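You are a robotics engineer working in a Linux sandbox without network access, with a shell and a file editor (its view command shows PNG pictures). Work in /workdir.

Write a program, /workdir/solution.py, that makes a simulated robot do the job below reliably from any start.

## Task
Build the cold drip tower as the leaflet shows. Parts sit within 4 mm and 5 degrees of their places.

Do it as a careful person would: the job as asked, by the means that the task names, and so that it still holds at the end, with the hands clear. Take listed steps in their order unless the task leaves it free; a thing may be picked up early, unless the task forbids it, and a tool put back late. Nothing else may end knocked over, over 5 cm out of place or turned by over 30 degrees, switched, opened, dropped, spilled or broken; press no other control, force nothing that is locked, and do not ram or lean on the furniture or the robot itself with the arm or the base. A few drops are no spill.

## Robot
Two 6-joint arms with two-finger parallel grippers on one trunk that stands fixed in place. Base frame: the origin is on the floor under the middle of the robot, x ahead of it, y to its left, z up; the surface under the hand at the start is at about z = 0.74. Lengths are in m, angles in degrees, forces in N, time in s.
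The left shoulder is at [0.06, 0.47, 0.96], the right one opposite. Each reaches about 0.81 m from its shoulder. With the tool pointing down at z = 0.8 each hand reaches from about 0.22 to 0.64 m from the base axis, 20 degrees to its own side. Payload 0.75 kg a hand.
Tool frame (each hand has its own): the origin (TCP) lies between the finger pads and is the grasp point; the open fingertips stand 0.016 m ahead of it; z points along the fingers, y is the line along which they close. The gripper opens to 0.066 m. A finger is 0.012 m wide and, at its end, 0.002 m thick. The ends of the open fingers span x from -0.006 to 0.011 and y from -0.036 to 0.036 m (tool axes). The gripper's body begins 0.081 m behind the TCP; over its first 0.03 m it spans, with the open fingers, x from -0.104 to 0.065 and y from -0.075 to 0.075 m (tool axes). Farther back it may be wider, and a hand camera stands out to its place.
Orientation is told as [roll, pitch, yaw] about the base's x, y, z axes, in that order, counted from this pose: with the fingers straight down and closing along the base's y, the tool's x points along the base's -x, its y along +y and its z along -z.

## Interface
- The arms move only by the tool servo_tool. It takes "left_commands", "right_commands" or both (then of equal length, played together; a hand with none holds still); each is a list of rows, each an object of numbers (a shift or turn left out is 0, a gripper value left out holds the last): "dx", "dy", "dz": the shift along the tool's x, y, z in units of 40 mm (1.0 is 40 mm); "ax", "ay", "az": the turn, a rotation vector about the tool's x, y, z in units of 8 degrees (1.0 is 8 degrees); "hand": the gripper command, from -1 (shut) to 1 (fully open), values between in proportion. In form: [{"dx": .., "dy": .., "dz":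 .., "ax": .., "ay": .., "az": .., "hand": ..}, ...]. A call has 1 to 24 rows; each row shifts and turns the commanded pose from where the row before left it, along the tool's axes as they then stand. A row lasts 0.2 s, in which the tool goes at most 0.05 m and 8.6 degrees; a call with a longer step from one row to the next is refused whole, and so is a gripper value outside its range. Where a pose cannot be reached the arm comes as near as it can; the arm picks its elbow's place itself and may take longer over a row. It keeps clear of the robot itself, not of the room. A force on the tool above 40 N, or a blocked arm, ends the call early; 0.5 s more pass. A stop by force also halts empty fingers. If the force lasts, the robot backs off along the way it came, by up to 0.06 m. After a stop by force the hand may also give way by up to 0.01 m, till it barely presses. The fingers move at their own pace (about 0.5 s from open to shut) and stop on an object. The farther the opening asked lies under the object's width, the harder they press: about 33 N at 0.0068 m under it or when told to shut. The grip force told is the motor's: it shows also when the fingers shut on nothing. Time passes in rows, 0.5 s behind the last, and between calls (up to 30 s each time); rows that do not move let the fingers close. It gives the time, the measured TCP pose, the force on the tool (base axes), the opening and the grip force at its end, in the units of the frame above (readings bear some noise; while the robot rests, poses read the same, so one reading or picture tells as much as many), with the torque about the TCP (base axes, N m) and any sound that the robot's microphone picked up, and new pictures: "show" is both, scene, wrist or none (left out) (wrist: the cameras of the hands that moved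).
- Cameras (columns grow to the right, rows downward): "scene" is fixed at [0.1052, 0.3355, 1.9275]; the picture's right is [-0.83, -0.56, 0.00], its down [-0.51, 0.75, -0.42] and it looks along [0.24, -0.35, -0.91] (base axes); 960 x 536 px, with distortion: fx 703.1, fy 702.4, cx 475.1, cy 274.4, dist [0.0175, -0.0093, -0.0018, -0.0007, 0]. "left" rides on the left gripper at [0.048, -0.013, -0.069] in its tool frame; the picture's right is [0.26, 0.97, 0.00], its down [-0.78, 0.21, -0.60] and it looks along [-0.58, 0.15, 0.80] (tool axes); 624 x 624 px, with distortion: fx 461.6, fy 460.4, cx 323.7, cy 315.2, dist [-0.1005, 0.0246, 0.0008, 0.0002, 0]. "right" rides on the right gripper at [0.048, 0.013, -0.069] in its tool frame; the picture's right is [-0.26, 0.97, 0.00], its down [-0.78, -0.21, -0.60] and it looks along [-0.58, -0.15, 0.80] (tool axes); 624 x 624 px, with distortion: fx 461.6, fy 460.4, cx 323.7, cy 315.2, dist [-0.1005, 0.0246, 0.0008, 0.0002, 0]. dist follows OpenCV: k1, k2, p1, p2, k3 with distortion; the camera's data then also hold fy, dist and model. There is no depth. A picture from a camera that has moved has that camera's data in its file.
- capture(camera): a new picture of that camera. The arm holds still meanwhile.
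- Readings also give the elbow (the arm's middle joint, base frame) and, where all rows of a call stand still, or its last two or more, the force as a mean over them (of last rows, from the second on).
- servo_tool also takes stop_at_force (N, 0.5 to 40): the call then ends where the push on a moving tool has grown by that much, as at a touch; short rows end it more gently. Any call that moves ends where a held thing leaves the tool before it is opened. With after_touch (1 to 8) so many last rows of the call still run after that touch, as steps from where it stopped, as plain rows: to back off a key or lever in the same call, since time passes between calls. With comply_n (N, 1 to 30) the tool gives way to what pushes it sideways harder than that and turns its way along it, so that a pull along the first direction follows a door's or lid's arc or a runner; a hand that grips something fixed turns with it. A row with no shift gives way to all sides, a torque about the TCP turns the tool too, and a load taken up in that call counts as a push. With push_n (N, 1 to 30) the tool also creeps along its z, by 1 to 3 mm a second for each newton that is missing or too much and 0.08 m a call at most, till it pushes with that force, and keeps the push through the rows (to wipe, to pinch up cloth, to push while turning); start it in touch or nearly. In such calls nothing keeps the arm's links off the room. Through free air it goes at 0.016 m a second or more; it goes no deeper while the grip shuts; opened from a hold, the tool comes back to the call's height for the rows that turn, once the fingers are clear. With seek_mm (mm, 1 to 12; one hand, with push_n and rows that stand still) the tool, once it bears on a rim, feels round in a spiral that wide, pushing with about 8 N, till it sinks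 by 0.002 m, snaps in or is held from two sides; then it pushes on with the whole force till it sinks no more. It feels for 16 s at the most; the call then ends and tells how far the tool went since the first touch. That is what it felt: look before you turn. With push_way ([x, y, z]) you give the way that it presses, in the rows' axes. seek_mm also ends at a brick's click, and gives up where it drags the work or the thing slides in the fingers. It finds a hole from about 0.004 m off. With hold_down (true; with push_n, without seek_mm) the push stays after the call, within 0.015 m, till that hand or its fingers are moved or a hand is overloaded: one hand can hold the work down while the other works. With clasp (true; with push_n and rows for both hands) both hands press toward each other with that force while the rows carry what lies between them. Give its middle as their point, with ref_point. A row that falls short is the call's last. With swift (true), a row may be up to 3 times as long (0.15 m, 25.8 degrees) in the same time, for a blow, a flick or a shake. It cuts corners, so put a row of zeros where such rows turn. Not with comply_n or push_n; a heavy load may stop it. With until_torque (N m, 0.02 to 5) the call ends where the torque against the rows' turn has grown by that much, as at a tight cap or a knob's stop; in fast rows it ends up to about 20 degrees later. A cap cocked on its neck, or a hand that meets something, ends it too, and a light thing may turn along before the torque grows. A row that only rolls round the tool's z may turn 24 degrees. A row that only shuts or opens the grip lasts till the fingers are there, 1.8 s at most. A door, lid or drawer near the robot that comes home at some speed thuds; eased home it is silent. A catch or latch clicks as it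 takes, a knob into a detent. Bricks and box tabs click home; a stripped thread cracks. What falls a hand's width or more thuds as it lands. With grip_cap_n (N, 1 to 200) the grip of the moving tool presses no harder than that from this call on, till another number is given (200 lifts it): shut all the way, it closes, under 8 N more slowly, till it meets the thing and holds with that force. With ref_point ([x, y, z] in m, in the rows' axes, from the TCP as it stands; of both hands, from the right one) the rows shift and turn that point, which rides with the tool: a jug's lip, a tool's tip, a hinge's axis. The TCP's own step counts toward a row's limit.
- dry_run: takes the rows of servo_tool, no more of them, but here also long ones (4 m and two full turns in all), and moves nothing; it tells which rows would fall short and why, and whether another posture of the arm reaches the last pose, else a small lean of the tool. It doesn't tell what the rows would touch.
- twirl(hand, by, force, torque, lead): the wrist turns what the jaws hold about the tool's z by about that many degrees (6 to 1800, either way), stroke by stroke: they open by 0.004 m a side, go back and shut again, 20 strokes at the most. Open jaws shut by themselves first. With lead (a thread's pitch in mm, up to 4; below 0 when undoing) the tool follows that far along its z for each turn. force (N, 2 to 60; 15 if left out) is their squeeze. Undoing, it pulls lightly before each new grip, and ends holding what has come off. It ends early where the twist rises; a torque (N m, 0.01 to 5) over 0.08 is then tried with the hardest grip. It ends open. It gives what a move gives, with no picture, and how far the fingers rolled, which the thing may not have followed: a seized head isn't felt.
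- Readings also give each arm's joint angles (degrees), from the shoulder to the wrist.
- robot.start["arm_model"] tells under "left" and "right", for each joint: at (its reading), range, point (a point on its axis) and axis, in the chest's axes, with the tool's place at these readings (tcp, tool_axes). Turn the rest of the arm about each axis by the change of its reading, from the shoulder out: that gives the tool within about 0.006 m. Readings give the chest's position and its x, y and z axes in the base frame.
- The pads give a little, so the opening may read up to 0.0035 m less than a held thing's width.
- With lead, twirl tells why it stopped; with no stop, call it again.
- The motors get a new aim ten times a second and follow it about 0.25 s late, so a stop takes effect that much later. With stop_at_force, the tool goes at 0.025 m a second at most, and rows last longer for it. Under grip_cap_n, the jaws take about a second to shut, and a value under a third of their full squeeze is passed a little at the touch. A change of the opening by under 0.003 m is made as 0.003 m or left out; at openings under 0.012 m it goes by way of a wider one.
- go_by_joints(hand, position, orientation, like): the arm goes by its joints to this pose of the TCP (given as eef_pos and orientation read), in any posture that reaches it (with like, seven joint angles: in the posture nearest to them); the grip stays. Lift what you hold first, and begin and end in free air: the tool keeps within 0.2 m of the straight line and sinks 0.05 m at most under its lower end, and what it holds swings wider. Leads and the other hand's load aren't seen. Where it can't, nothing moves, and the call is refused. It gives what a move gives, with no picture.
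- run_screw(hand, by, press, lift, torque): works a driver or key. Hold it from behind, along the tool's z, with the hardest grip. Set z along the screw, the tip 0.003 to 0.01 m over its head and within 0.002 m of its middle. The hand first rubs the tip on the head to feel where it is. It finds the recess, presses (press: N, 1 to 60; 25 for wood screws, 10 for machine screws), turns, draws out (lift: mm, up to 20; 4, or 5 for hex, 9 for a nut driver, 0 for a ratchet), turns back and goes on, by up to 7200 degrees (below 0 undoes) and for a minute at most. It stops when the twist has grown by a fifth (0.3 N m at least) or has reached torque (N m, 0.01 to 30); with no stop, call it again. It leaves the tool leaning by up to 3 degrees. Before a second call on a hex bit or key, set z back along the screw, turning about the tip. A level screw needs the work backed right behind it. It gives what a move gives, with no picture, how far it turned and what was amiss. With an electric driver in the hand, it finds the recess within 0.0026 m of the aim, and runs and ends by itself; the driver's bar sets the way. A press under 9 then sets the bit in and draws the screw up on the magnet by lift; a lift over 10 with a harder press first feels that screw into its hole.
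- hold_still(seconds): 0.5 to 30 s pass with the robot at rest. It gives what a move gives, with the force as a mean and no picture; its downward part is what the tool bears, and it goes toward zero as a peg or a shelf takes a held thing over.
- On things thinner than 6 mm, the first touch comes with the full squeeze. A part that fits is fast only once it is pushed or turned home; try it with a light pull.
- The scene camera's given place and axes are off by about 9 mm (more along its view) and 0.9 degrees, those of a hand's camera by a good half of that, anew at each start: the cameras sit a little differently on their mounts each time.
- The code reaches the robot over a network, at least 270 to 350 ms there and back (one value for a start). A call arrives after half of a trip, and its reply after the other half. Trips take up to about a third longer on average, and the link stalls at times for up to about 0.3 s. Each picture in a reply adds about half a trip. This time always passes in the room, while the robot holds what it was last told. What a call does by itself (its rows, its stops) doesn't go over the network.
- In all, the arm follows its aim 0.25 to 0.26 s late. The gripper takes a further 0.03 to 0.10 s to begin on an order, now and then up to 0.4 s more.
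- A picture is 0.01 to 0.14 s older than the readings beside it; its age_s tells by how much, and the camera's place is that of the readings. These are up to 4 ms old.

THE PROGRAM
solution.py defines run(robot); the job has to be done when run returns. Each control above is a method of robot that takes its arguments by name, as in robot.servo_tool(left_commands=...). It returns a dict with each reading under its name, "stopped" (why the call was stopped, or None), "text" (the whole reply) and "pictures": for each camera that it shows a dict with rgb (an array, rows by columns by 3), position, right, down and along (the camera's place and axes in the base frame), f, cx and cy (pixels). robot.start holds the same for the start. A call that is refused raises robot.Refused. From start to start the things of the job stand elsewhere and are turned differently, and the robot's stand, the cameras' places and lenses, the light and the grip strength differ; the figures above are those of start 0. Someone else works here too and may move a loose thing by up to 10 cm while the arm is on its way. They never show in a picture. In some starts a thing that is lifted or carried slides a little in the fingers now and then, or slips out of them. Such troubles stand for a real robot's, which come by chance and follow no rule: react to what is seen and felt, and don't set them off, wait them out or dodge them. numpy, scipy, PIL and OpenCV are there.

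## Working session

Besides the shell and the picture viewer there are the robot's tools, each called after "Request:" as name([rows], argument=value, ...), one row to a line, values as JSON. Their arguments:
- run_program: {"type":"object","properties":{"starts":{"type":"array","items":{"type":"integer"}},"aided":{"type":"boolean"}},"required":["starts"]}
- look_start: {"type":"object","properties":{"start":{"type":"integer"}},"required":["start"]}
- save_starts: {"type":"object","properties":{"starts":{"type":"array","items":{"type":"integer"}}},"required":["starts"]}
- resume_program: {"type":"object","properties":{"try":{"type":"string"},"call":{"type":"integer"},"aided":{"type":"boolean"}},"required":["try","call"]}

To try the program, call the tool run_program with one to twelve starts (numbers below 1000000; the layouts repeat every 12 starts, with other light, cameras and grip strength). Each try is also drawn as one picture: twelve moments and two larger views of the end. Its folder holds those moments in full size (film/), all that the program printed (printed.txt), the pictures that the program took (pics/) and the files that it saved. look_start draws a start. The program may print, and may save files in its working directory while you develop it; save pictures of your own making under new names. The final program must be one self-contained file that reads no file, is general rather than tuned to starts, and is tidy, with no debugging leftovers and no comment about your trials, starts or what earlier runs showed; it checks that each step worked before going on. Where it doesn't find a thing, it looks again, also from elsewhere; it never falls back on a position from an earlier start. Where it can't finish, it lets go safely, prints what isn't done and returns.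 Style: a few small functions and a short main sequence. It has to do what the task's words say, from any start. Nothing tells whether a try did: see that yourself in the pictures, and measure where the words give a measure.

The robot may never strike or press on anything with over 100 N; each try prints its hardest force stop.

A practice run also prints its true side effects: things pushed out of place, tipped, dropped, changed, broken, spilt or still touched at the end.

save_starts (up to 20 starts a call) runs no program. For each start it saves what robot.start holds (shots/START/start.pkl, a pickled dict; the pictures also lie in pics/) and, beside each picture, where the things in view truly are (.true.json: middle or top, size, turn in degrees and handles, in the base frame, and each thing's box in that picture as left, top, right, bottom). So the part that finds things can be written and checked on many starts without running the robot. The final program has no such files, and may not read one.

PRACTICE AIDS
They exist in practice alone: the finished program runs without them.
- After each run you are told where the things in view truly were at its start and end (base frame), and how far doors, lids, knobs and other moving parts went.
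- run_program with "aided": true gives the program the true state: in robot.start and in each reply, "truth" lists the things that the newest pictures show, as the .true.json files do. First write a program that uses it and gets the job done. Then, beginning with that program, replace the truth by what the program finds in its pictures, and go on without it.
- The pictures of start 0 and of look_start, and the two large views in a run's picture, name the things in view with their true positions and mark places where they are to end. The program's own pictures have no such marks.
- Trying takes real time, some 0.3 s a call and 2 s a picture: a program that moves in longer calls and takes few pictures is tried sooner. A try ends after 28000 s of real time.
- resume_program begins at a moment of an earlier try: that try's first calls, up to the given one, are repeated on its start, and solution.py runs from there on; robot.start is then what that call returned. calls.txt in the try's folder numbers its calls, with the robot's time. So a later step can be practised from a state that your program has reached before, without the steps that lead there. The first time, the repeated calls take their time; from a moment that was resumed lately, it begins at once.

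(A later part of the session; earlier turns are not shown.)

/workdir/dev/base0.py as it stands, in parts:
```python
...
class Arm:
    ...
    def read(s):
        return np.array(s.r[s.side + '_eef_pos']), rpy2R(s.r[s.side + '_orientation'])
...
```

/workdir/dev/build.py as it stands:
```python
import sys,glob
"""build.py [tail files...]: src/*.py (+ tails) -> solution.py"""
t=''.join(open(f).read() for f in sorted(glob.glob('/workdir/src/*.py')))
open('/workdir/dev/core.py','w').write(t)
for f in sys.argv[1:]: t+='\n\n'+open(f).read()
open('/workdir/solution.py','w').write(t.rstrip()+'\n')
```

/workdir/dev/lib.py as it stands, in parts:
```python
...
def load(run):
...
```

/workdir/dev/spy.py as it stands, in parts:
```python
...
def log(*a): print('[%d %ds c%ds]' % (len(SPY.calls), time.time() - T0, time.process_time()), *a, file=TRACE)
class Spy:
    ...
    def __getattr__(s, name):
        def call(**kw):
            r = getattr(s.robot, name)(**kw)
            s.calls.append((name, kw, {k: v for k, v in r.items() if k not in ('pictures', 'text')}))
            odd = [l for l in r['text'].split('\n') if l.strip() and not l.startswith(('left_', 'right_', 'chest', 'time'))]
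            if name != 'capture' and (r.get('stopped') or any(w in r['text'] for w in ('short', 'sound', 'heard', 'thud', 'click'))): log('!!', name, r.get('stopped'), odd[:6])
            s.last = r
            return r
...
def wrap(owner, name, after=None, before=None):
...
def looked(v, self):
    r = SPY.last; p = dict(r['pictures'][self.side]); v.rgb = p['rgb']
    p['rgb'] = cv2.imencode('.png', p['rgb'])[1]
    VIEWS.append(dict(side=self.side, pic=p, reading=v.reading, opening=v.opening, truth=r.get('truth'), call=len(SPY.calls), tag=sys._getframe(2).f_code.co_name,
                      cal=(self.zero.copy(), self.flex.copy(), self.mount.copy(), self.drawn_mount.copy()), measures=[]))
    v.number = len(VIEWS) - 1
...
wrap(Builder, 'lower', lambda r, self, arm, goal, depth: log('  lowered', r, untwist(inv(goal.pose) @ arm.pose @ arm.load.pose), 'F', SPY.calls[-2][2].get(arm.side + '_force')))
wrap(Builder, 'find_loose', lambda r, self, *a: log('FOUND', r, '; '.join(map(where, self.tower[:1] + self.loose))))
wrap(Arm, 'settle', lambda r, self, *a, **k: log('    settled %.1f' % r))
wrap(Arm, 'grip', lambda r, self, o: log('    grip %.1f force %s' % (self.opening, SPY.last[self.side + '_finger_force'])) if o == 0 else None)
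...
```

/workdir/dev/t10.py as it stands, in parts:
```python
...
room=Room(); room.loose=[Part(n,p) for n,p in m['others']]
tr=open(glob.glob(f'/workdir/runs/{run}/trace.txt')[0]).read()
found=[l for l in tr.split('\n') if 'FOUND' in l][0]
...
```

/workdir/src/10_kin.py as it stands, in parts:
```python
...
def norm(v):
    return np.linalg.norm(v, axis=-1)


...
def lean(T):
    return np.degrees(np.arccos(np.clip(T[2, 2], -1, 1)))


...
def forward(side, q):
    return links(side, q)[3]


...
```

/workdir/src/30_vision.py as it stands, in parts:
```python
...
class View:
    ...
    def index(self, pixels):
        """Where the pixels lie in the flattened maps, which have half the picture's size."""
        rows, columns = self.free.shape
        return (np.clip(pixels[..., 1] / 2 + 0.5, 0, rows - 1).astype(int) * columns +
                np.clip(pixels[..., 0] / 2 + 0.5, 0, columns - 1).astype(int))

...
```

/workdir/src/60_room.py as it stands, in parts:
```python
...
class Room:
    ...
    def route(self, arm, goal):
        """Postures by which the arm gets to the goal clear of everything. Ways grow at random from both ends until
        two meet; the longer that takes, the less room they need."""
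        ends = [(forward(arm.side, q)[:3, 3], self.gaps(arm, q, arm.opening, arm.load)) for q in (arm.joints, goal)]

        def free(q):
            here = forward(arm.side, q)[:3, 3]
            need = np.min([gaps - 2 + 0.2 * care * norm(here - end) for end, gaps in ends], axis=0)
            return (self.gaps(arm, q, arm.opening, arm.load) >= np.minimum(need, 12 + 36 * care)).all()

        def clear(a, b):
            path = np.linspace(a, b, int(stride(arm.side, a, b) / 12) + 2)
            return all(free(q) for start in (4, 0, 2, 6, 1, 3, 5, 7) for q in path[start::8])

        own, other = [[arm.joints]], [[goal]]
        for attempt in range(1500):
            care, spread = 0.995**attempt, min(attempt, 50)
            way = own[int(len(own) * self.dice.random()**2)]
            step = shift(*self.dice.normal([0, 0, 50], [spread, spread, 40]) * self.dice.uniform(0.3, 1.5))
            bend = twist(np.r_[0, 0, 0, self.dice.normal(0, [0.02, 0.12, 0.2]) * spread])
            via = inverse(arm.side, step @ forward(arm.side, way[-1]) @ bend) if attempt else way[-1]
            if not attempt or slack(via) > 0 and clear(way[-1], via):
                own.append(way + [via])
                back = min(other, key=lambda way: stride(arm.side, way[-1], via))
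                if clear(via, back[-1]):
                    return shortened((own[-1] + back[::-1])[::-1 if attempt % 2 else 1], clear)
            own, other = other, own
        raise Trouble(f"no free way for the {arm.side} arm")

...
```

```bash
cd /workdir && python3 - <<'EOF'
s=open('src/60_room.py').read()
old=s[s.index("        ends = [(forward(arm.side, q)[:3, 3], self.gaps("):s.index("        def clear(a, b):")]
new='''        def state(q):
            tool = forward(arm.side, q)
            return tool[:3, 3], self.gaps(arm, q, arm.opening, arm.load), lean(tool @ arm.load.pose) if arm.load else 0

        def free(q):
            here, gaps, tipped = state(q)
            need = np.min([room - 2 + 0.2 * care * norm(here - end) for end, room, _ in ends], axis=0)
            return (gaps >= np.minimum(need, 12 + 36 * care)).all() and tipped < max(end[2] for end in ends) + 25 - 15 * care

'''
s=s.replace(old,new).replace("        own, other = [[arm.joints]], [[goal]]\n","        ends, own, other = (state(arm.joints), state(goal)), [[arm.joints]], [[goal]]\n")
open('src/60_room.py','w').write(s)
EOF
python3 dev/build.py dev/spy.py; cd dev; export OMP_NUM_THREADS=1 OPENBLAS_NUM_THREADS=1; (timeout 560 python3 dry.py 12 24 > /tmp/d0.txt 2>&1 &); timeout 560 python3 dry.py 24 36 > /tmp/d1.txt 2>&1; sleep 10; cat /tmp/d0.txt /tmp/d1.txt
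```

```text
12 OK [ 478. -106.] 34s lean 13 top 1225 dist 27 caR10 piR46 piL20>(381,-63) piR10 piL20 shL30 chR20 fiR10 piL54 piL20>(381,-63) piR10 piL30 shR30 flR20 liR30
13 OK [402. -20.] 32s lean 13 top 1184 dist 22 caR0 piL20 piL10 piL20 shL0 chL20 fiR10 piL30 piL10 piL30 shL10>(538,229) shL10 flR20 liR30
14 OK [ 498. -234.] 62s lean 8 top 1187 dist 31 caR10 piR30 piR46 piL10>(318,-7) piR10 shR0 chR10 fiR10 piL10>(318,-7) piR10 piL20>(318,-7) piR10 piL20>(318,-7) piR10 shR30 flR10 [route 2s 4] liR20
15 OK [473. -28.] 39s lean 13 top 1165 dist 22 caR20 piL30 piL10 piL30 shL10 chR20 fiR20 piL38 piL20 piL38 [route 2s 4] shL20 flR30 liR38
16 OK [483.  29.] 36s lean 12 top 1194 dist 21 caR20 piL30 piL10 piL20 shL10 chR30 fiR38 piL38 piL30 piL20 shL20 flR46 liR46
17 OK [454. -77.] 43s lean 13 top 1195 dist 26 caR10 piL38 piL20 piL38 shR10 chR10 fiR10 piL20 piL10>(299,-35) piR20 piL46 shL30 flR20 liR30
18 OK [499. -30.] 29s lean 14 top 1200 dist 23 caR20 piL38 piL20 piL30 shR20 chR20 fiR30 piL46 piL20 piL38 shL30 [route 2s 3] flR38 liR38
19 OK [477. -46.] 68s lean 21 top 1265 dist 26 caR10 piL20 piL10>(314,-33) piR20 piL30 shL20 [route 2s 3] chR20 fiR20 piL54 piL20 piL38 shL30 [route 15s 2] flR30 liR30
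20 OK [487.  88.] 61s lean 13 top 1209 dist 25 caR38 piL20 piL10 piL10 shL0 chR46 [route 2s 4] fiL30 piL30 piL10 piL10 shL10 flL30 [route 2s 3] liR10>(343,-41) liL30
21 OK [561.  30.] 43s lean 20 top 1300 dist 22 caL38 piL38 piL30 piL10 shL20 chL30 fiR46 piL46 piL46 piL20 shL30 flL46 [route 2s 3] liR62 [route 4s 3]
22 OK [440.  68.] 49s lean 17 top 1198 dist 21 caR30 piL20 piL10 piL10 shL0 chR30 fiR38 piL20 piL10 piL10 shL10 flL20 liL20
24 OK [510. -71.] 33s lean 14 top 1218 dist 28 caR10 piR46 piL20 piL10>(341,33) piR10 shR20 chR20 fiR20 piL10>(341,33) piR30 piL30 piL20>(341,-6) piR10 shL38 flR30 liR38
25 FAIL [378. -34.] 31s lean 9 top 1121 dist 23 caR0 piL20 piL10 piL20 shL20 chR10 fiR10 piL20 piL10 piL30 !!the shelf is out of reach !!the shelf is out of reach !!the shelf is out of reach
26 OK [ 499. -125.] 41s lean 13 top 1184 dist 24 caR10 piR30 piR46 piL30 shR0 chR10 fiR10 piR46 piL20>(345,2) piR10 piL38 shR30 flR20 liR30
27 OK [466. -25.] 42s lean 14 top 1175 dist 22 caR10 piL30 piL30 piL10 shL10 chR20 fiR30 piL38 piL20 piL38 shL20 flR30 liR38
28 OK [497.  12.] 38s lean 12 top 1203 dist 22 caR20 piL30 piL10 piL30 shL10 chR30 fiR30 piL38 piL10 piL38 shL20 flR46 liR46
29 OK [484. -68.] 47s lean 11 top 1176 dist 24 caR10 piR46 piL20 piL38 shL20 chR10 fiR20 piL10>(358,17) piR30 piL30 piL46 shL38 flR30 liR30
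30 OK [446. -20.] 38s lean 12 top 1185 dist 22 caR10 piL30 piL10 piL20 shL10 chR20 fiR20 piL38 piL10 piL30 shL20 flR30 liR30
31 OK [500.  -5.] 40s lean 16 top 1196 dist 22 caR20 piL38 piL10 piL30 shL20 chL30 fiR30 piL46 piL20 piL30 shL30 [route 4s 3] flR38 liR46
32 OK [466.  93.] 52s lean 15 top 1208 dist 22 caR30 piL10 piL10 piL10 shL0 chR38 fiL20 piL20 piL20 piL10 shL10 flL20 liR54 [route 2s 3]
33 OK [498.  61.] 45s lean 19 top 1279 dist 20 caL30 piL30 piL20 piL10 shL0 chL20 fiR46 piL30 piL20 piL20 shL10 flR54 [route 5s 3] liR54 [route 4s 3]
34 OK [476. -18.] 52s lean 12 top 1179 dist 23 caR20 piL30 piL10 piL30 shL10 chR20 fiR30 piL38 piL20 piL38 [route 3s 4] shL20 flR38 liR38
35 OK [416. -58.] 34s lean 13 top 1153 dist 21 caR10 piL30 piL30 piL10 shL10 chR10 fiR10 piL38 piL38 piL20 shL20 flR20 liR20
```

```bash
cd /workdir && python3 - <<'EOF'
s=open('dev/spy.py').read()
s=s.replace("lambda r, self, *a: log('FOUND', r, '; '.join(map(where, self.tower[:1] + self.loose)))","lambda r, self, *a: log('FOUND missing', r, '; '.join(map(where, self.tower[:1] + self.fixtures[:1] + self.loose)))")
s=s.replace("wrap(Arm, 'settle', lambda r, self, *a, **k: log('    settled %.1f' % r))","wrap(Arm, 'settle', lambda r, self, *a, **k: log('    settled %.1f' % r) if r > 1.5 else None)\nwrap(Builder, 'find_at_seat', lambda r, *a: log('AT SEAT', r))\nwrap(Builder, 'free_hand', None, lambda *a: log('FREE HAND'))")
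s=s.replace("for w in ('short', 'sound', 'heard', 'thud', 'click'))","for w in ('short', 'sound', 'heard', 'thud', 'click', 'reach'))").replace("if l.strip() and not l.startswith(('left_', 'right_', 'chest', 'time'))]","if l.strip() and 'joints allow' not in l and not l.startswith(('left_', 'right_', 'chest', 'time'))]")
s=s.replace("; v.rgb = p['rgb']","")
open('dev/spy.py','w').write(s)
EOF
python3 dev/build.py dev/spy.py; cat > dev/events.py <<'EOF'
"""events.py run-prefix: short digest of each run"""
import sys,glob,re
for d in sorted(glob.glob(f'/workdir/runs/{sys.argv[1]}*')):
    L=open(d+'/trace.txt').read().split('\n')
    print('==',d.split('/')[-1],L[-2][:24],'fails:',sum('lowered False' in l for l in L))
    plan=''
    for l in L:
        if 'PLAN' in l: plan=l[l.index('PLAN')+5:]
        if any(k in l for k in('TROUBLE','!!','AT SEAT','Error')) or ('FOUND' in l and 'missing []' not in l): print('   ',l[:210]); 
        if 'TROUBLE' in l: print('        in:',plan)
EOF
(for i in $(seq 1 100); do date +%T; ps -eo pid,pcpu,rss,cmd --sort=-rss | head -2; free -m | head -2; sleep 20; done > /tmp/mon.txt 2>&1 &)
```

```text
(no output)
```

Request:
run_program(starts=[12,13,14,15,16,17,18,19,20], aided=true)

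```text
start 12: the program ran to its end; ended at 1232 s after 659 calls; force stops 0; side effects: none; picture: runs/011_start12/film.png
truly, at the start (base frame, m): tower base middle [0.539, -0.124, 0.758], turned -87.0 degrees; walnut pillar middle [0.529, 0.209, 0.815], turned 90.0 degrees; walnut pillar middle [0.529, 0.153, 0.815], turned 90.0 degrees; walnut pillar middle [0.529, 0.097, 0.815], turned 90.0 degrees; walnut pillar middle [0.585, 0.209, 0.815], turned 90.0 degrees; walnut pillar middle [0.585, 0.153, 0.815], turned 90.0 degrees; walnut pillar middle [0.585, 0.097, 0.815], turned 90.0 degrees; walnut shelf middle [0.423, 0.058, 0.746], turned -90.0 degrees; walnut shelf middle [0.417, 0.22, 0.746], turned -96.0 degrees; glass carafe middle [0.359, -0.215, 0.782], turned 69.0 degrees; grounds chamber middle [0.678, -0.412, 0.778], turned -134.0 degrees; white filter middle [0.456, -0.286, 0.774], turned -9.0 degrees; water flask middle [0.575, -0.275, 0.785], turned 90.0 degrees; flask lid middle [0.505, -0.438, 0.755], turned -12.0 degrees
truly, at the end (base frame, m): tower base middle [0.539, -0.124, 0.758], turned -87.0 degrees; walnut pillar middle [0.504, -0.07, 0.825], turned 95.0 degrees; walnut pillar middle [0.51, -0.181, 0.825], turned 37.0 degrees; walnut pillar middle [0.603, -0.12, 0.825], turned 112.0 degrees; walnut pillar middle [0.603, -0.12, 0.937], turned 48.0 degrees; walnut pillar middle [0.504, -0.07, 0.937], turned 94.0 degrees; walnut pillar middle [0.51, -0.18, 0.937], turned 33.0 degrees; walnut shelf middle [0.555, -0.123, 0.868], turned -87.0 degrees; walnut shelf middle [0.531, -0.11, 0.98], turned 33.0 degrees; glass carafe middle [0.539, -0.123, 0.804], turned 58.0 degrees; grounds chamber middle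 [0.539, -0.123, 0.9], turned -100.0 degrees; white filter middle [0.54, -0.124, 0.914], turned -20.0 degrees; water flask middle [0.54, -0.123, 1.019], turned 94.0 degrees; flask lid middle [0.54, -0.123, 1.072], turned -23.0 degrees; roast sign middle [0.545, -0.715, 0.813], turned 0.0 degrees; black-labelled bean jar middle [0.465, -0.795, 0.775], turned -90.0 degrees
truly, parts that move: door lever turns from 0 (shut) to 40 (open) degrees: -0 at the start, -0 to -0 on the way, -0 at the end
Setback: the shelf does not go in.
Setback: the shelf is not where it was.
The tower is built.

start 13: the program ran to its end; ended at 832 s after 419 calls; force stops 0; side effects: none; picture: runs/011_start13/film.png
truly, at the start (base frame, m): tower base middle [0.405, -0.064, 0.758], turned -94.0 degrees; walnut pillar middle [0.391, 0.287, 0.815], turned 86.0 degrees; walnut pillar middle [0.387, 0.231, 0.815], turned 86.0 degrees; walnut pillar middle [0.383, 0.175, 0.815], turned 86.0 degrees; walnut pillar middle [0.447, 0.282, 0.815], turned 86.0 degrees; walnut pillar middle [0.443, 0.227, 0.815], turned 86.0 degrees; walnut pillar middle [0.438, 0.171, 0.815], turned 86.0 degrees; walnut shelf middle [0.27, 0.119, 0.746], turned -91.0 degrees; walnut shelf middle [0.248, 0.294, 0.746], turned -30.0 degrees; glass carafe middle [0.225, -0.265, 0.782], turned -79.0 degrees; grounds chamber middle [0.21, -0.038, 0.778], turned 33.0 degrees; white filter middle [0.339, -0.369, 0.774], turned 124.0 degrees; water flask middle [0.431, -0.244, 0.785], turned 28.0 degrees; flask lid middle [0.518, -0.402, 0.755], turned -158.0 degrees; roast sign middle [0.395, -0.665, 0.813], turned 0.0 degrees; peg board middle [0.415, 0.229, 0.751], turned -94.0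 degrees
truly, at the end (base frame, m): tower base middle [0.405, -0.064, 0.758], turned -94.0 degrees; walnut pillar middle [0.377, -0.007, 0.825], turned 80.0 degrees; walnut pillar middle [0.377, -0.007, 0.937], turned 67.0 degrees; walnut pillar middle [0.37, -0.117, 0.825], turned 7.0 degrees; walnut pillar middle [0.469, -0.069, 0.937], turned 141.0 degrees; walnut pillar middle [0.37, -0.117, 0.937], turned 141.0 degrees; walnut pillar middle [0.469, -0.069, 0.825], turned 6.0 degrees; walnut shelf middle [0.398, -0.049, 0.868], turned 26.0 degrees; walnut shelf middle [0.399, -0.05, 0.98], turned 26.0 degrees; glass carafe middle [0.405, -0.064, 0.804], turned -23.0 degrees; grounds chamber middle [0.406, -0.064, 0.9], turned -92.0 degrees; white filter middle [0.407, -0.062, 0.914], turned 164.0 degrees; water flask middle [0.407, -0.064, 1.019], turned 56.0 degrees; flask lid middle [0.407, -0.064, 1.072], turned -144.0 degrees; roast sign middle [0.395, -0.665, 0.813], turned 0.0 degrees; sign holder middle [0.395, -0.665, 0.751], turned 0.0 degrees
truly, parts that move: door lever turns from 0 (shut) to 40 (open) degrees: -0 at the start, -0 to -0 on the way, -0 at the end
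The tower is built.

start 14: the program ran to its end; ended at 1076 s after 540 calls; force stops 0; side effects: none; picture: runs/011_start14/film.png
truly, at the start (base frame, m): tower base middle [0.47, -0.183, 0.758], turned -72.0 degrees; walnut pillar middle [0.517, 0.155, 0.815], turned 88.0 degrees; walnut pillar middle [0.516, 0.099, 0.815], turned 88.0 degrees; walnut pillar middle [0.514, 0.043, 0.815], turned 88.0 degrees; walnut pillar middle [0.573, 0.154, 0.815], turned 88.0 degrees; walnut pillar middle [0.572, 0.098, 0.815], turned 88.0 degrees; walnut pillar middle [0.57, 0.042, 0.815], turned 88.0 degrees; walnut shelf middle [0.388, 0.023, 0.746], turned -81.0 degrees; walnut shelf middle [0.363, 0.204, 0.746], turned -72.0 degrees; glass carafe middle [0.296, -0.221, 0.782], turned 101.0 degrees; grounds chamber middle [0.315, -0.126, 0.778], turned 98.0 degrees; white filter middle [0.445, -0.524, 0.774], turned -59.0 degrees; water flask middle [0.383, -0.368, 0.785], turned -175.0 degrees; flask lid middle [0.511, -0.409, 0.755], turned -83.0 degrees; door lever middle [0.764, 0.561, 1.021], turned to -0.0 degrees (shut 0.0, open 40.0); tower leaflet middle [0.715, -0.206, 0.873], turned -90.0 degrees
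truly, at the end (base frame, m): tower base middle [0.47, -0.183, 0.758], turned -72.0 degrees; walnut pillar middle [0.531, -0.163, 0.825], turned 34.0 degrees; walnut pillar middle [0.458, -0.245, 0.937], turned 52.0 degrees; walnut pillar middle [0.423, -0.14, 0.825], turned 63.0 degrees; walnut pillar middle [0.423, -0.14, 0.937], turned 92.0 degrees; walnut pillar middle [0.531, -0.163, 0.937], turned 32.0 degrees; walnut pillar middle [0.457, -0.245, 0.825], turned 167.0 degrees; walnut shelf middle [0.486, -0.177, 0.868], turned -72.0 degrees; walnut shelf middle [0.487, -0.177, 0.98], turned -72.0 degrees; glass carafe middle [0.471, -0.183, 0.804], turned 82.0 degrees; grounds chamber middle [0.47, -0.182, 0.9], turned 71.0 degrees; white filter middle [0.471, -0.183, 0.914], turned -12.0 degrees; water flask middle [0.472, -0.182, 1.019], turned -157.0 degrees; flask lid middle [0.473, -0.182, 1.072], turned -95.0 degrees; roast sign middle [0.495, -0.765, 0.813], turned 0.0 degrees; door lever middle [0.764, 0.561, 1.021], turned to -0.0 degrees (shut 0.0, open 40.0)
truly, parts that move: door lever turns from 0 (shut) to 40 (open) degrees: -0 at the start, -0 to -0 on the way, -0 at the end; light switch rocker turns from -7 (shut) to 7 (open) degrees: 7 at the start, 7 to 7 on the way, 7 at the end
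Setback: the carafe has slipped out of the right hand.
The tower is built.

start 15: the program ran to its end; ended at 1605 s after 675 calls; force stops 0; side effects: none; picture: runs/011_start15/film.png
truly, at the start (base frame, m): tower base middle [0.484, 0.028, 0.758], turned -72.0 degrees; walnut pillar middle [0.528, 0.307, 0.815], turned 87.0 degrees; walnut pillar middle [0.525, 0.251, 0.815], turned 87.0 degrees; walnut pillar middle [0.522, 0.195, 0.815], turned 87.0 degrees; walnut pillar middle [0.584, 0.304, 0.815], turned 87.0 degrees; walnut pillar middle [0.581, 0.249, 0.815], turned 87.0 degrees; walnut pillar middle [0.578, 0.193, 0.815], turned 87.0 degrees; walnut shelf middle [0.347, 0.235, 0.746], turned -103.0 degrees; walnut shelf middle [0.335, 0.422, 0.746], turned -70.0 degrees; glass carafe middle [0.319, -0.096, 0.782], turned 3.0 degrees; grounds chamber middle [0.304, -0.286, 0.778], turned -31.0 degrees; white filter middle [0.3, 0.048, 0.774], turned -41.0 degrees; water flask middle [0.565, -0.305, 0.785], turned -178.0 degrees; flask lid middle [0.464, -0.246, 0.755], turned -54.0 degrees; door lever middle [0.764, 0.761, 1.021], turned to -0.0 degrees (shut 0.0, open 40.0)
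truly, at the end (base frame, m): tower base middle [0.484, 0.028, 0.758], turned -72.0 degrees; walnut pillar middle [0.545, 0.047, 0.825], turned 75.0 degrees; walnut pillar middle [0.437, 0.071, 0.825], turned 89.0 degrees; walnut pillar middle [0.522, 0.195, 0.815], turned 87.0 degrees; walnut pillar middle [0.471, -0.034, 0.825], turned 60.0 degrees; walnut pillar middle [0.581, 0.249, 0.815], turned 87.0 degrees; walnut pillar middle [0.578, 0.193, 0.815], turned 87.0 degrees; walnut shelf middle [0.481, 0.012, 0.868], turned 168.0 degrees; walnut shelf middle [0.335, 0.422, 0.746], turned -70.0 degrees; glass carafe middle [0.484, 0.028, 0.804], turned 20.0 degrees; grounds chamber middle [0.373, -0.254, 0.769], turned -70.0 degrees; white filter middle [0.3, 0.048, 0.774], turned -41.0 degrees; water flask middle [0.565, -0.305, 0.785], turned -178.0 degrees; flask lid middle [0.464, -0.246, 0.755], turned -54.0 degrees; roast sign middle [0.495, -0.565, 0.813], turned 0.0 degrees; black-labelled bean jar middle [0.415, -0.645, 0.775], turned -90.0 degrees
truly, parts that move: door lever turns from 0 (shut) to 40 (open) degrees: -0 at the start, -0 to -0 on the way, -0 at the end
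Setback: the chamber has slipped out of the right hand.
Setback: no chamber is to be seen.
Setback: no chamber is to be seen.
Setback: no chamber is to be seen.
Setback: no chamber is to be seen.
Setback: no chamber is to be seen.
Setback: no chamber is to be seen.
Not built in: chamber, filter, pillar, pillar, pillar, shelf, flask, lid

start 16: the program ran to its end; ended at 1679 s after 829 calls; force stops 0; side effects: cd pillar3 is still touched; picture: runs/011_start16/film.png
truly, at the start (base frame, m): tower base middle [0.524, -0.029, 0.758], turned -85.0 degrees; walnut pillar middle [0.564, 0.349, 0.815], turned 95.0 degrees; walnut pillar middle [0.569, 0.293, 0.815], turned 95.0 degrees; walnut pillar middle [0.573, 0.238, 0.815], turned 95.0 degrees; walnut pillar middle [0.62, 0.354, 0.815], turned 95.0 degrees; walnut pillar middle [0.625, 0.298, 0.815], turned 95.0 degrees; walnut pillar middle [0.629, 0.242, 0.815], turned 95.0 degrees; walnut shelf middle [0.362, 0.154, 0.746], turned -93.0 degrees; walnut shelf middle [0.427, 0.329, 0.746], turned 18.0 degrees; glass carafe middle [0.403, -0.183, 0.782], turned -94.0 degrees; grounds chamber middle [0.308, -0.2, 0.778], turned 169.0 degrees; white filter middle [0.529, -0.373, 0.774], turned 70.0 degrees; water flask middle [0.533, -0.203, 0.785], turned -166.0 degrees; flask lid middle [0.646, -0.328, 0.755], turned -140.0 degrees
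truly, at the end (base frame, m): tower base middle [0.525, -0.029, 0.758], turned -85.0 degrees; walnut pillar middle [0.488, 0.024, 0.937], turned 65.0 degrees; walnut pillar middle [0.497, -0.087, 0.825], turned 23.0 degrees; walnut pillar middle [0.488, 0.024, 0.825], turned 74.0 degrees; walnut pillar middle [0.367, -0.526, 1.096], turned -61.0 degrees; walnut pillar middle [0.588, -0.023, 0.937], turned 7.0 degrees; walnut pillar middle [0.588, -0.023, 0.825], turned 20.0 degrees; walnut shelf middle [0.362, 0.154, 0.746], turned -93.0 degrees; walnut shelf middle [0.515, -0.015, 0.868], turned 35.0 degrees; glass carafe middle [0.525, -0.028, 0.804], turned -90.0 degrees; grounds chamber middle [0.525, -0.028, 0.9], turned 127.0 degrees; white filter middle [0.526, -0.027, 0.914], turned 74.0 degrees; water flask middle [0.533, -0.203, 0.785], turned -166.0 degrees; flask lid middle [0.646, -0.328, 0.755], turned -140.0 degrees; roast sign middle [0.545, -0.615, 0.813], turned 0.0 degrees; black-labelled bean jar middle [0.465, -0.695, 0.775], turned -90.0 degrees
truly, parts that move: light switch rocker turns from -7 (shut) to 7 (open) degrees: 7 at the start, 7 to 7 on the way, 7 at the end
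Setback: the carafe is not where it was.
Setback: the left arm can't reach there.
Setback: the pillar does not sit right.
Setback: the pillar does not go in.
Setback: the tower is not where it was.
Setback: the tower is not where it was.
Setback: the pillar is not to be seen in the hand.
Setback: the pillar is not to be seen in the hand.
Setback: the pillar is not to be seen in the hand.
Setback: the pillar is not to be seen in the hand.
Not built in: pillar, pillar, shelf, flask, lid

start 17: the program ran to its end; ended at 1114 s after 560 calls; force stops 0; side effects: none; picture: runs/011_start17/film.png
truly, at the start (base frame, m): tower base middle [0.488, -0.114, 0.758], turned -91.0 degrees; walnut pillar middle [0.496, 0.218, 0.815], turned 95.0 degrees; walnut pillar middle [0.5, 0.162, 0.815], turned 95.0 degrees; walnut pillar middle [0.505, 0.106, 0.815], turned 95.0 degrees; walnut pillar middle [0.551, 0.223, 0.815], turned 95.0 degrees; walnut pillar middle [0.556, 0.167, 0.815], turned 95.0 degrees; walnut pillar middle [0.561, 0.111, 0.815], turned 95.0 degrees; walnut shelf middle [0.356, 0.065, 0.746], turned -90.0 degrees; walnut shelf middle [0.359, 0.241, 0.746], turned -167.0 degrees; glass carafe middle [0.323, -0.294, 0.782], turned 83.0 degrees; grounds chamber middle [0.358, -0.425, 0.778], turned 75.0 degrees; white filter middle [0.617, -0.396, 0.774], turned 136.0 degrees; water flask middle [0.445, -0.274, 0.785], turned 19.0 degrees; flask lid middle [0.504, -0.388, 0.755], turned -120.0 degrees; roast sign middle [0.495, -0.715, 0.813], turned 0.0 degrees; door lever middle [0.764, 0.611, 1.021], turned to -0.0 degrees (shut 0.0, open 40.0)
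truly, at the end (base frame, m): tower base middle [0.488, -0.114, 0.758], turned -91.0 degrees; walnut pillar middle [0.456, -0.169, 0.825], turned 63.0 degrees; walnut pillar middle [0.553, -0.114, 0.937], turned 33.0 degrees; walnut pillar middle [0.552, -0.115, 0.825], turned 139.0 degrees; walnut pillar middle [0.457, -0.058, 0.825], turned 79.0 degrees; walnut pillar middle [0.457, -0.058, 0.937], turned 108.0 degrees; walnut pillar middle [0.456, -0.168, 0.937], turned 33.0 degrees; walnut shelf middle [0.504, -0.114, 0.868], turned -91.0 degrees; walnut shelf middle [0.505, -0.114, 0.98], turned -90.0 degrees; glass carafe middle [0.489, -0.114, 0.804], turned 96.0 degrees; grounds chamber middle [0.488, -0.113, 0.9], turned 104.0 degrees; white filter middle [0.489, -0.113, 0.914], turned 179.0 degrees; water flask middle [0.49, -0.113, 1.019], turned 6.0 degrees; flask lid middle [0.49, -0.112, 1.072], turned -46.0 degrees; roast sign middle [0.495, -0.715, 0.813], turned 0.0 degrees; sign holder middle [0.495, -0.715, 0.751], turned 0.0 degrees
truly, parts that move: door lever turns from 0 (shut) to 40 (open) degrees: -0 at the start, -0 to -0 on the way, -0 at the end; light switch rocker turns from -7 (shut) to 7 (open) degrees: 7 at the start, 7 to 7 on the way, 7 at the end
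Setback: the flask is not where it was.
The tower is built.

start 18: the program ran to its end; ended at 1530 s after 678 calls; force stops 0; side effects: none; picture: runs/011_start18/film.png
truly, at the start (base frame, m): tower base middle [0.421, -0.074, 0.758], turned -98.0 degrees; walnut pillar middle [0.503, 0.286, 0.815], turned 96.0 degrees; walnut pillar middle [0.509, 0.23, 0.815], turned 96.0 degrees; walnut pillar middle [0.515, 0.175, 0.815], turned 96.0 degrees; walnut pillar middle [0.559, 0.292, 0.815], turned 96.0 degrees; walnut pillar middle [0.565, 0.237, 0.815], turned 96.0 degrees; walnut pillar middle [0.571, 0.181, 0.815], turned 96.0 degrees; walnut shelf middle [0.389, 0.109, 0.746], turned -91.0 degrees; walnut shelf middle [0.35, 0.288, 0.746], turned 32.0 degrees; glass carafe middle [0.405, -0.425, 0.782], turned -1.0 degrees; grounds chamber middle [0.381, -0.305, 0.778], turned -172.0 degrees; white filter middle [0.498, -0.369, 0.774], turned -37.0 degrees; water flask middle [0.511, -0.238, 0.785], turned -16.0 degrees; flask lid middle [0.643, -0.344, 0.755], turned -116.0 degrees; peg board middle [0.537, 0.234, 0.751], turned -84.0 degrees; tower leaflet middle [0.729, -0.075, 0.873], turned -90.0 degrees
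truly, at the end (base frame, m): tower base middle [0.421, -0.074, 0.758], turned -98.0 degrees; walnut pillar middle [0.382, -0.125, 0.825], turned 75.0 degrees; walnut pillar middle [0.397, -0.015, 0.825], turned 75.0 degrees; walnut pillar middle [0.515, 0.175, 0.815], turned 96.0 degrees; walnut pillar middle [0.485, -0.083, 0.825], turned 92.0 degrees; walnut pillar middle [0.565, 0.237, 0.815], turned 96.0 degrees; walnut pillar middle [0.571, 0.181, 0.815], turned 96.0 degrees; walnut shelf middle [0.438, -0.077, 0.868], turned -98.0 degrees; walnut shelf middle [0.35, 0.288, 0.746], turned 32.0 degrees; glass carafe middle [0.422, -0.074, 0.804], turned 37.0 degrees; grounds chamber middle [0.285, -0.25, 0.769], turned -130.0 degrees; white filter middle [0.498, -0.369, 0.774], turned -37.0 degrees; water flask middle [0.511, -0.238, 0.785], turned -16.0 degrees; flask lid middle [0.643, -0.344, 0.755], turned -116.0 degrees; roast sign middle [0.495, -0.665, 0.813], turned 0.0 degrees; black-labelled bean jar middle [0.415, -0.745, 0.775], turned -90.0 degrees
truly, parts that move: light switch rocker turns from -7 (shut) to 7 (open) degrees: 7 at the start, 7 to 7 on the way, 7 at the end
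Setback: the carafe does not sit right.
Setback: the chamber has slipped out of the right hand.
Setback: the chamber has slipped out of the right hand.
Setback: no chamber is to be seen.
Setback: no chamber is to be seen.
Setback: no chamber is to be seen.
Setback: no chamber is to be seen.
Setback: no chamber is to be seen.
Not built in: chamber, filter, pillar, pillar, pillar, shelf, flask, lid

start 19: the program ran to its end; ended at 889 s after 443 calls; force stops 0; side effects: none; picture: runs/011_start19/film.png
truly, at the start (base frame, m): tower base middle [0.464, 0.02, 0.758], turned -108.0 degrees; walnut pillar middle [0.493, 0.337, 0.815], turned 105.0 degrees; walnut pillar middle [0.507, 0.283, 0.815], turned 105.0 degrees; walnut pillar middle [0.521, 0.229, 0.815], turned 105.0 degrees; walnut pillar middle [0.547, 0.351, 0.815], turned 105.0 degrees; walnut pillar middle [0.561, 0.297, 0.815], turned 105.0 degrees; walnut pillar middle [0.575, 0.243, 0.815], turned 105.0 degrees; walnut shelf middle [0.356, 0.215, 0.746], turned -90.0 degrees; walnut shelf middle [0.325, 0.366, 0.746], turned 178.0 degrees; glass carafe middle [0.303, -0.017, 0.782], turned -2.0 degrees; grounds chamber middle [0.284, -0.156, 0.778], turned 71.0 degrees; white filter middle [0.41, -0.169, 0.774], turned -30.0 degrees; water flask middle [0.481, -0.29, 0.785], turned -5.0 degrees; flask lid middle [0.611, -0.258, 0.755], turned -116.0 degrees; peg board middle [0.534, 0.29, 0.751], turned -75.0 degrees; tower leaflet middle [0.718, 0.06, 0.873], turned -90.0 degrees
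truly, at the end (base frame, m): tower base middle [0.464, 0.02, 0.758], turned -108.0 degrees; walnut pillar middle [0.525, 0.0, 0.825], turned 103.0 degrees; walnut pillar middle [0.451, 0.082, 0.825], turned 85.0 degrees; walnut pillar middle [0.525, 0.0, 0.937], turned 102.0 degrees; walnut pillar middle [0.417, -0.023, 0.825], turned 73.0 degrees; walnut pillar middle [0.417, -0.023, 0.937], turned 75.0 degrees; walnut pillar middle [0.451, 0.082, 0.937], turned 87.0 degrees; walnut shelf middle [0.479, 0.015, 0.868], turned -107.0 degrees; walnut shelf middle [0.461, 0.036, 0.98], turned 12.0 degrees; glass carafe middle [0.464, 0.02, 0.804], turned 11.0 degrees; grounds chamber middle [0.464, 0.021, 0.9], turned 24.0 degrees; white filter middle [0.465, 0.021, 0.914], turned -47.0 degrees; water flask middle [0.465, 0.021, 1.019], turned 112.0 degrees; flask lid middle [0.465, 0.021, 1.071], turned -46.0 degrees; roast sign middle [0.495, -0.565, 0.813], turned 0.0 degrees; black-labelled bean jar middle [0.415, -0.645, 0.775], turned -90.0 degrees
truly, parts that move: light switch rocker turns from -7 (shut) to 7 (open) degrees: 7 at the start, 7 to 7 on the way, 7 at the end
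The tower is built.

start 20: the program ran to its end; ended at 933 s after 498 calls; force stops 0; side effects: none; picture: runs/011_start20/film.png
truly, at the start (base frame, m): tower base middle [0.499, 0.026, 0.758], turned -104.0 degrees; walnut pillar middle [0.498, 0.405, 0.815], turned 73.0 degrees; walnut pillar middle [0.482, 0.351, 0.815], turned 73.0 degrees; walnut pillar middle [0.466, 0.297, 0.815], turned 73.0 degrees; walnut pillar middle [0.552, 0.389, 0.815], turned 73.0 degrees; walnut pillar middle [0.536, 0.335, 0.815], turned 73.0 degrees; walnut pillar middle [0.52, 0.281, 0.815], turned 73.0 degrees; walnut shelf middle [0.343, 0.231, 0.746], turned -85.0 degrees; walnut shelf middle [0.326, 0.403, 0.746], turned 9.0 degrees; glass carafe middle [0.396, -0.279, 0.782], turned 20.0 degrees; grounds chamber middle [0.3, -0.313, 0.778], turned 84.0 degrees; white filter middle [0.371, -0.123, 0.774], turned 22.0 degrees; water flask middle [0.312, -0.014, 0.785], turned 108.0 degrees; flask lid middle [0.573, -0.261, 0.755], turned 75.0 degrees; peg board middle [0.509, 0.343, 0.751], turned -107.0 degrees; tower leaflet middle [0.717, 0.022, 0.873], turned -90.0 degrees
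truly, at the end (base frame, m): tower base middle [0.499, 0.026, 0.758], turned -104.0 degrees; walnut pillar middle [0.454, -0.02, 0.825], turned 79.0 degrees; walnut pillar middle [0.481, 0.088, 0.825], turned 59.0 degrees; walnut pillar middle [0.482, 0.087, 0.937], turned 75.0 degrees; walnut pillar middle [0.455, -0.02, 0.937], turned 29.0 degrees; walnut shelf middle [0.487, 0.015, 0.868], turned 136.0 degrees; walnut shelf middle [0.495, 0.041, 0.98], turned 16.0 degrees; glass carafe middle [0.499, 0.026, 0.804], turned 82.0 degrees; grounds chamber middle [0.499, 0.026, 0.9], turned -4.0 degrees; white filter middle [0.5, 0.024, 0.914], turned 7.0 degrees; water flask middle [0.5, 0.025, 1.019], turned 159.0 degrees; flask lid middle [0.5, 0.026, 1.072], turned 46.0 degrees; roast sign middle [0.495, -0.565, 0.813], turned 0.0 degrees; black-labelled bean jar middle [0.415, -0.645, 0.775], turned -90.0 degrees; sign holder middle [0.495, -0.565, 0.751], turned 0.0 degrees; green-labelled bean jar middle [0.495, -0.645, 0.775], turned -90.0 degrees
The tower is built.
```

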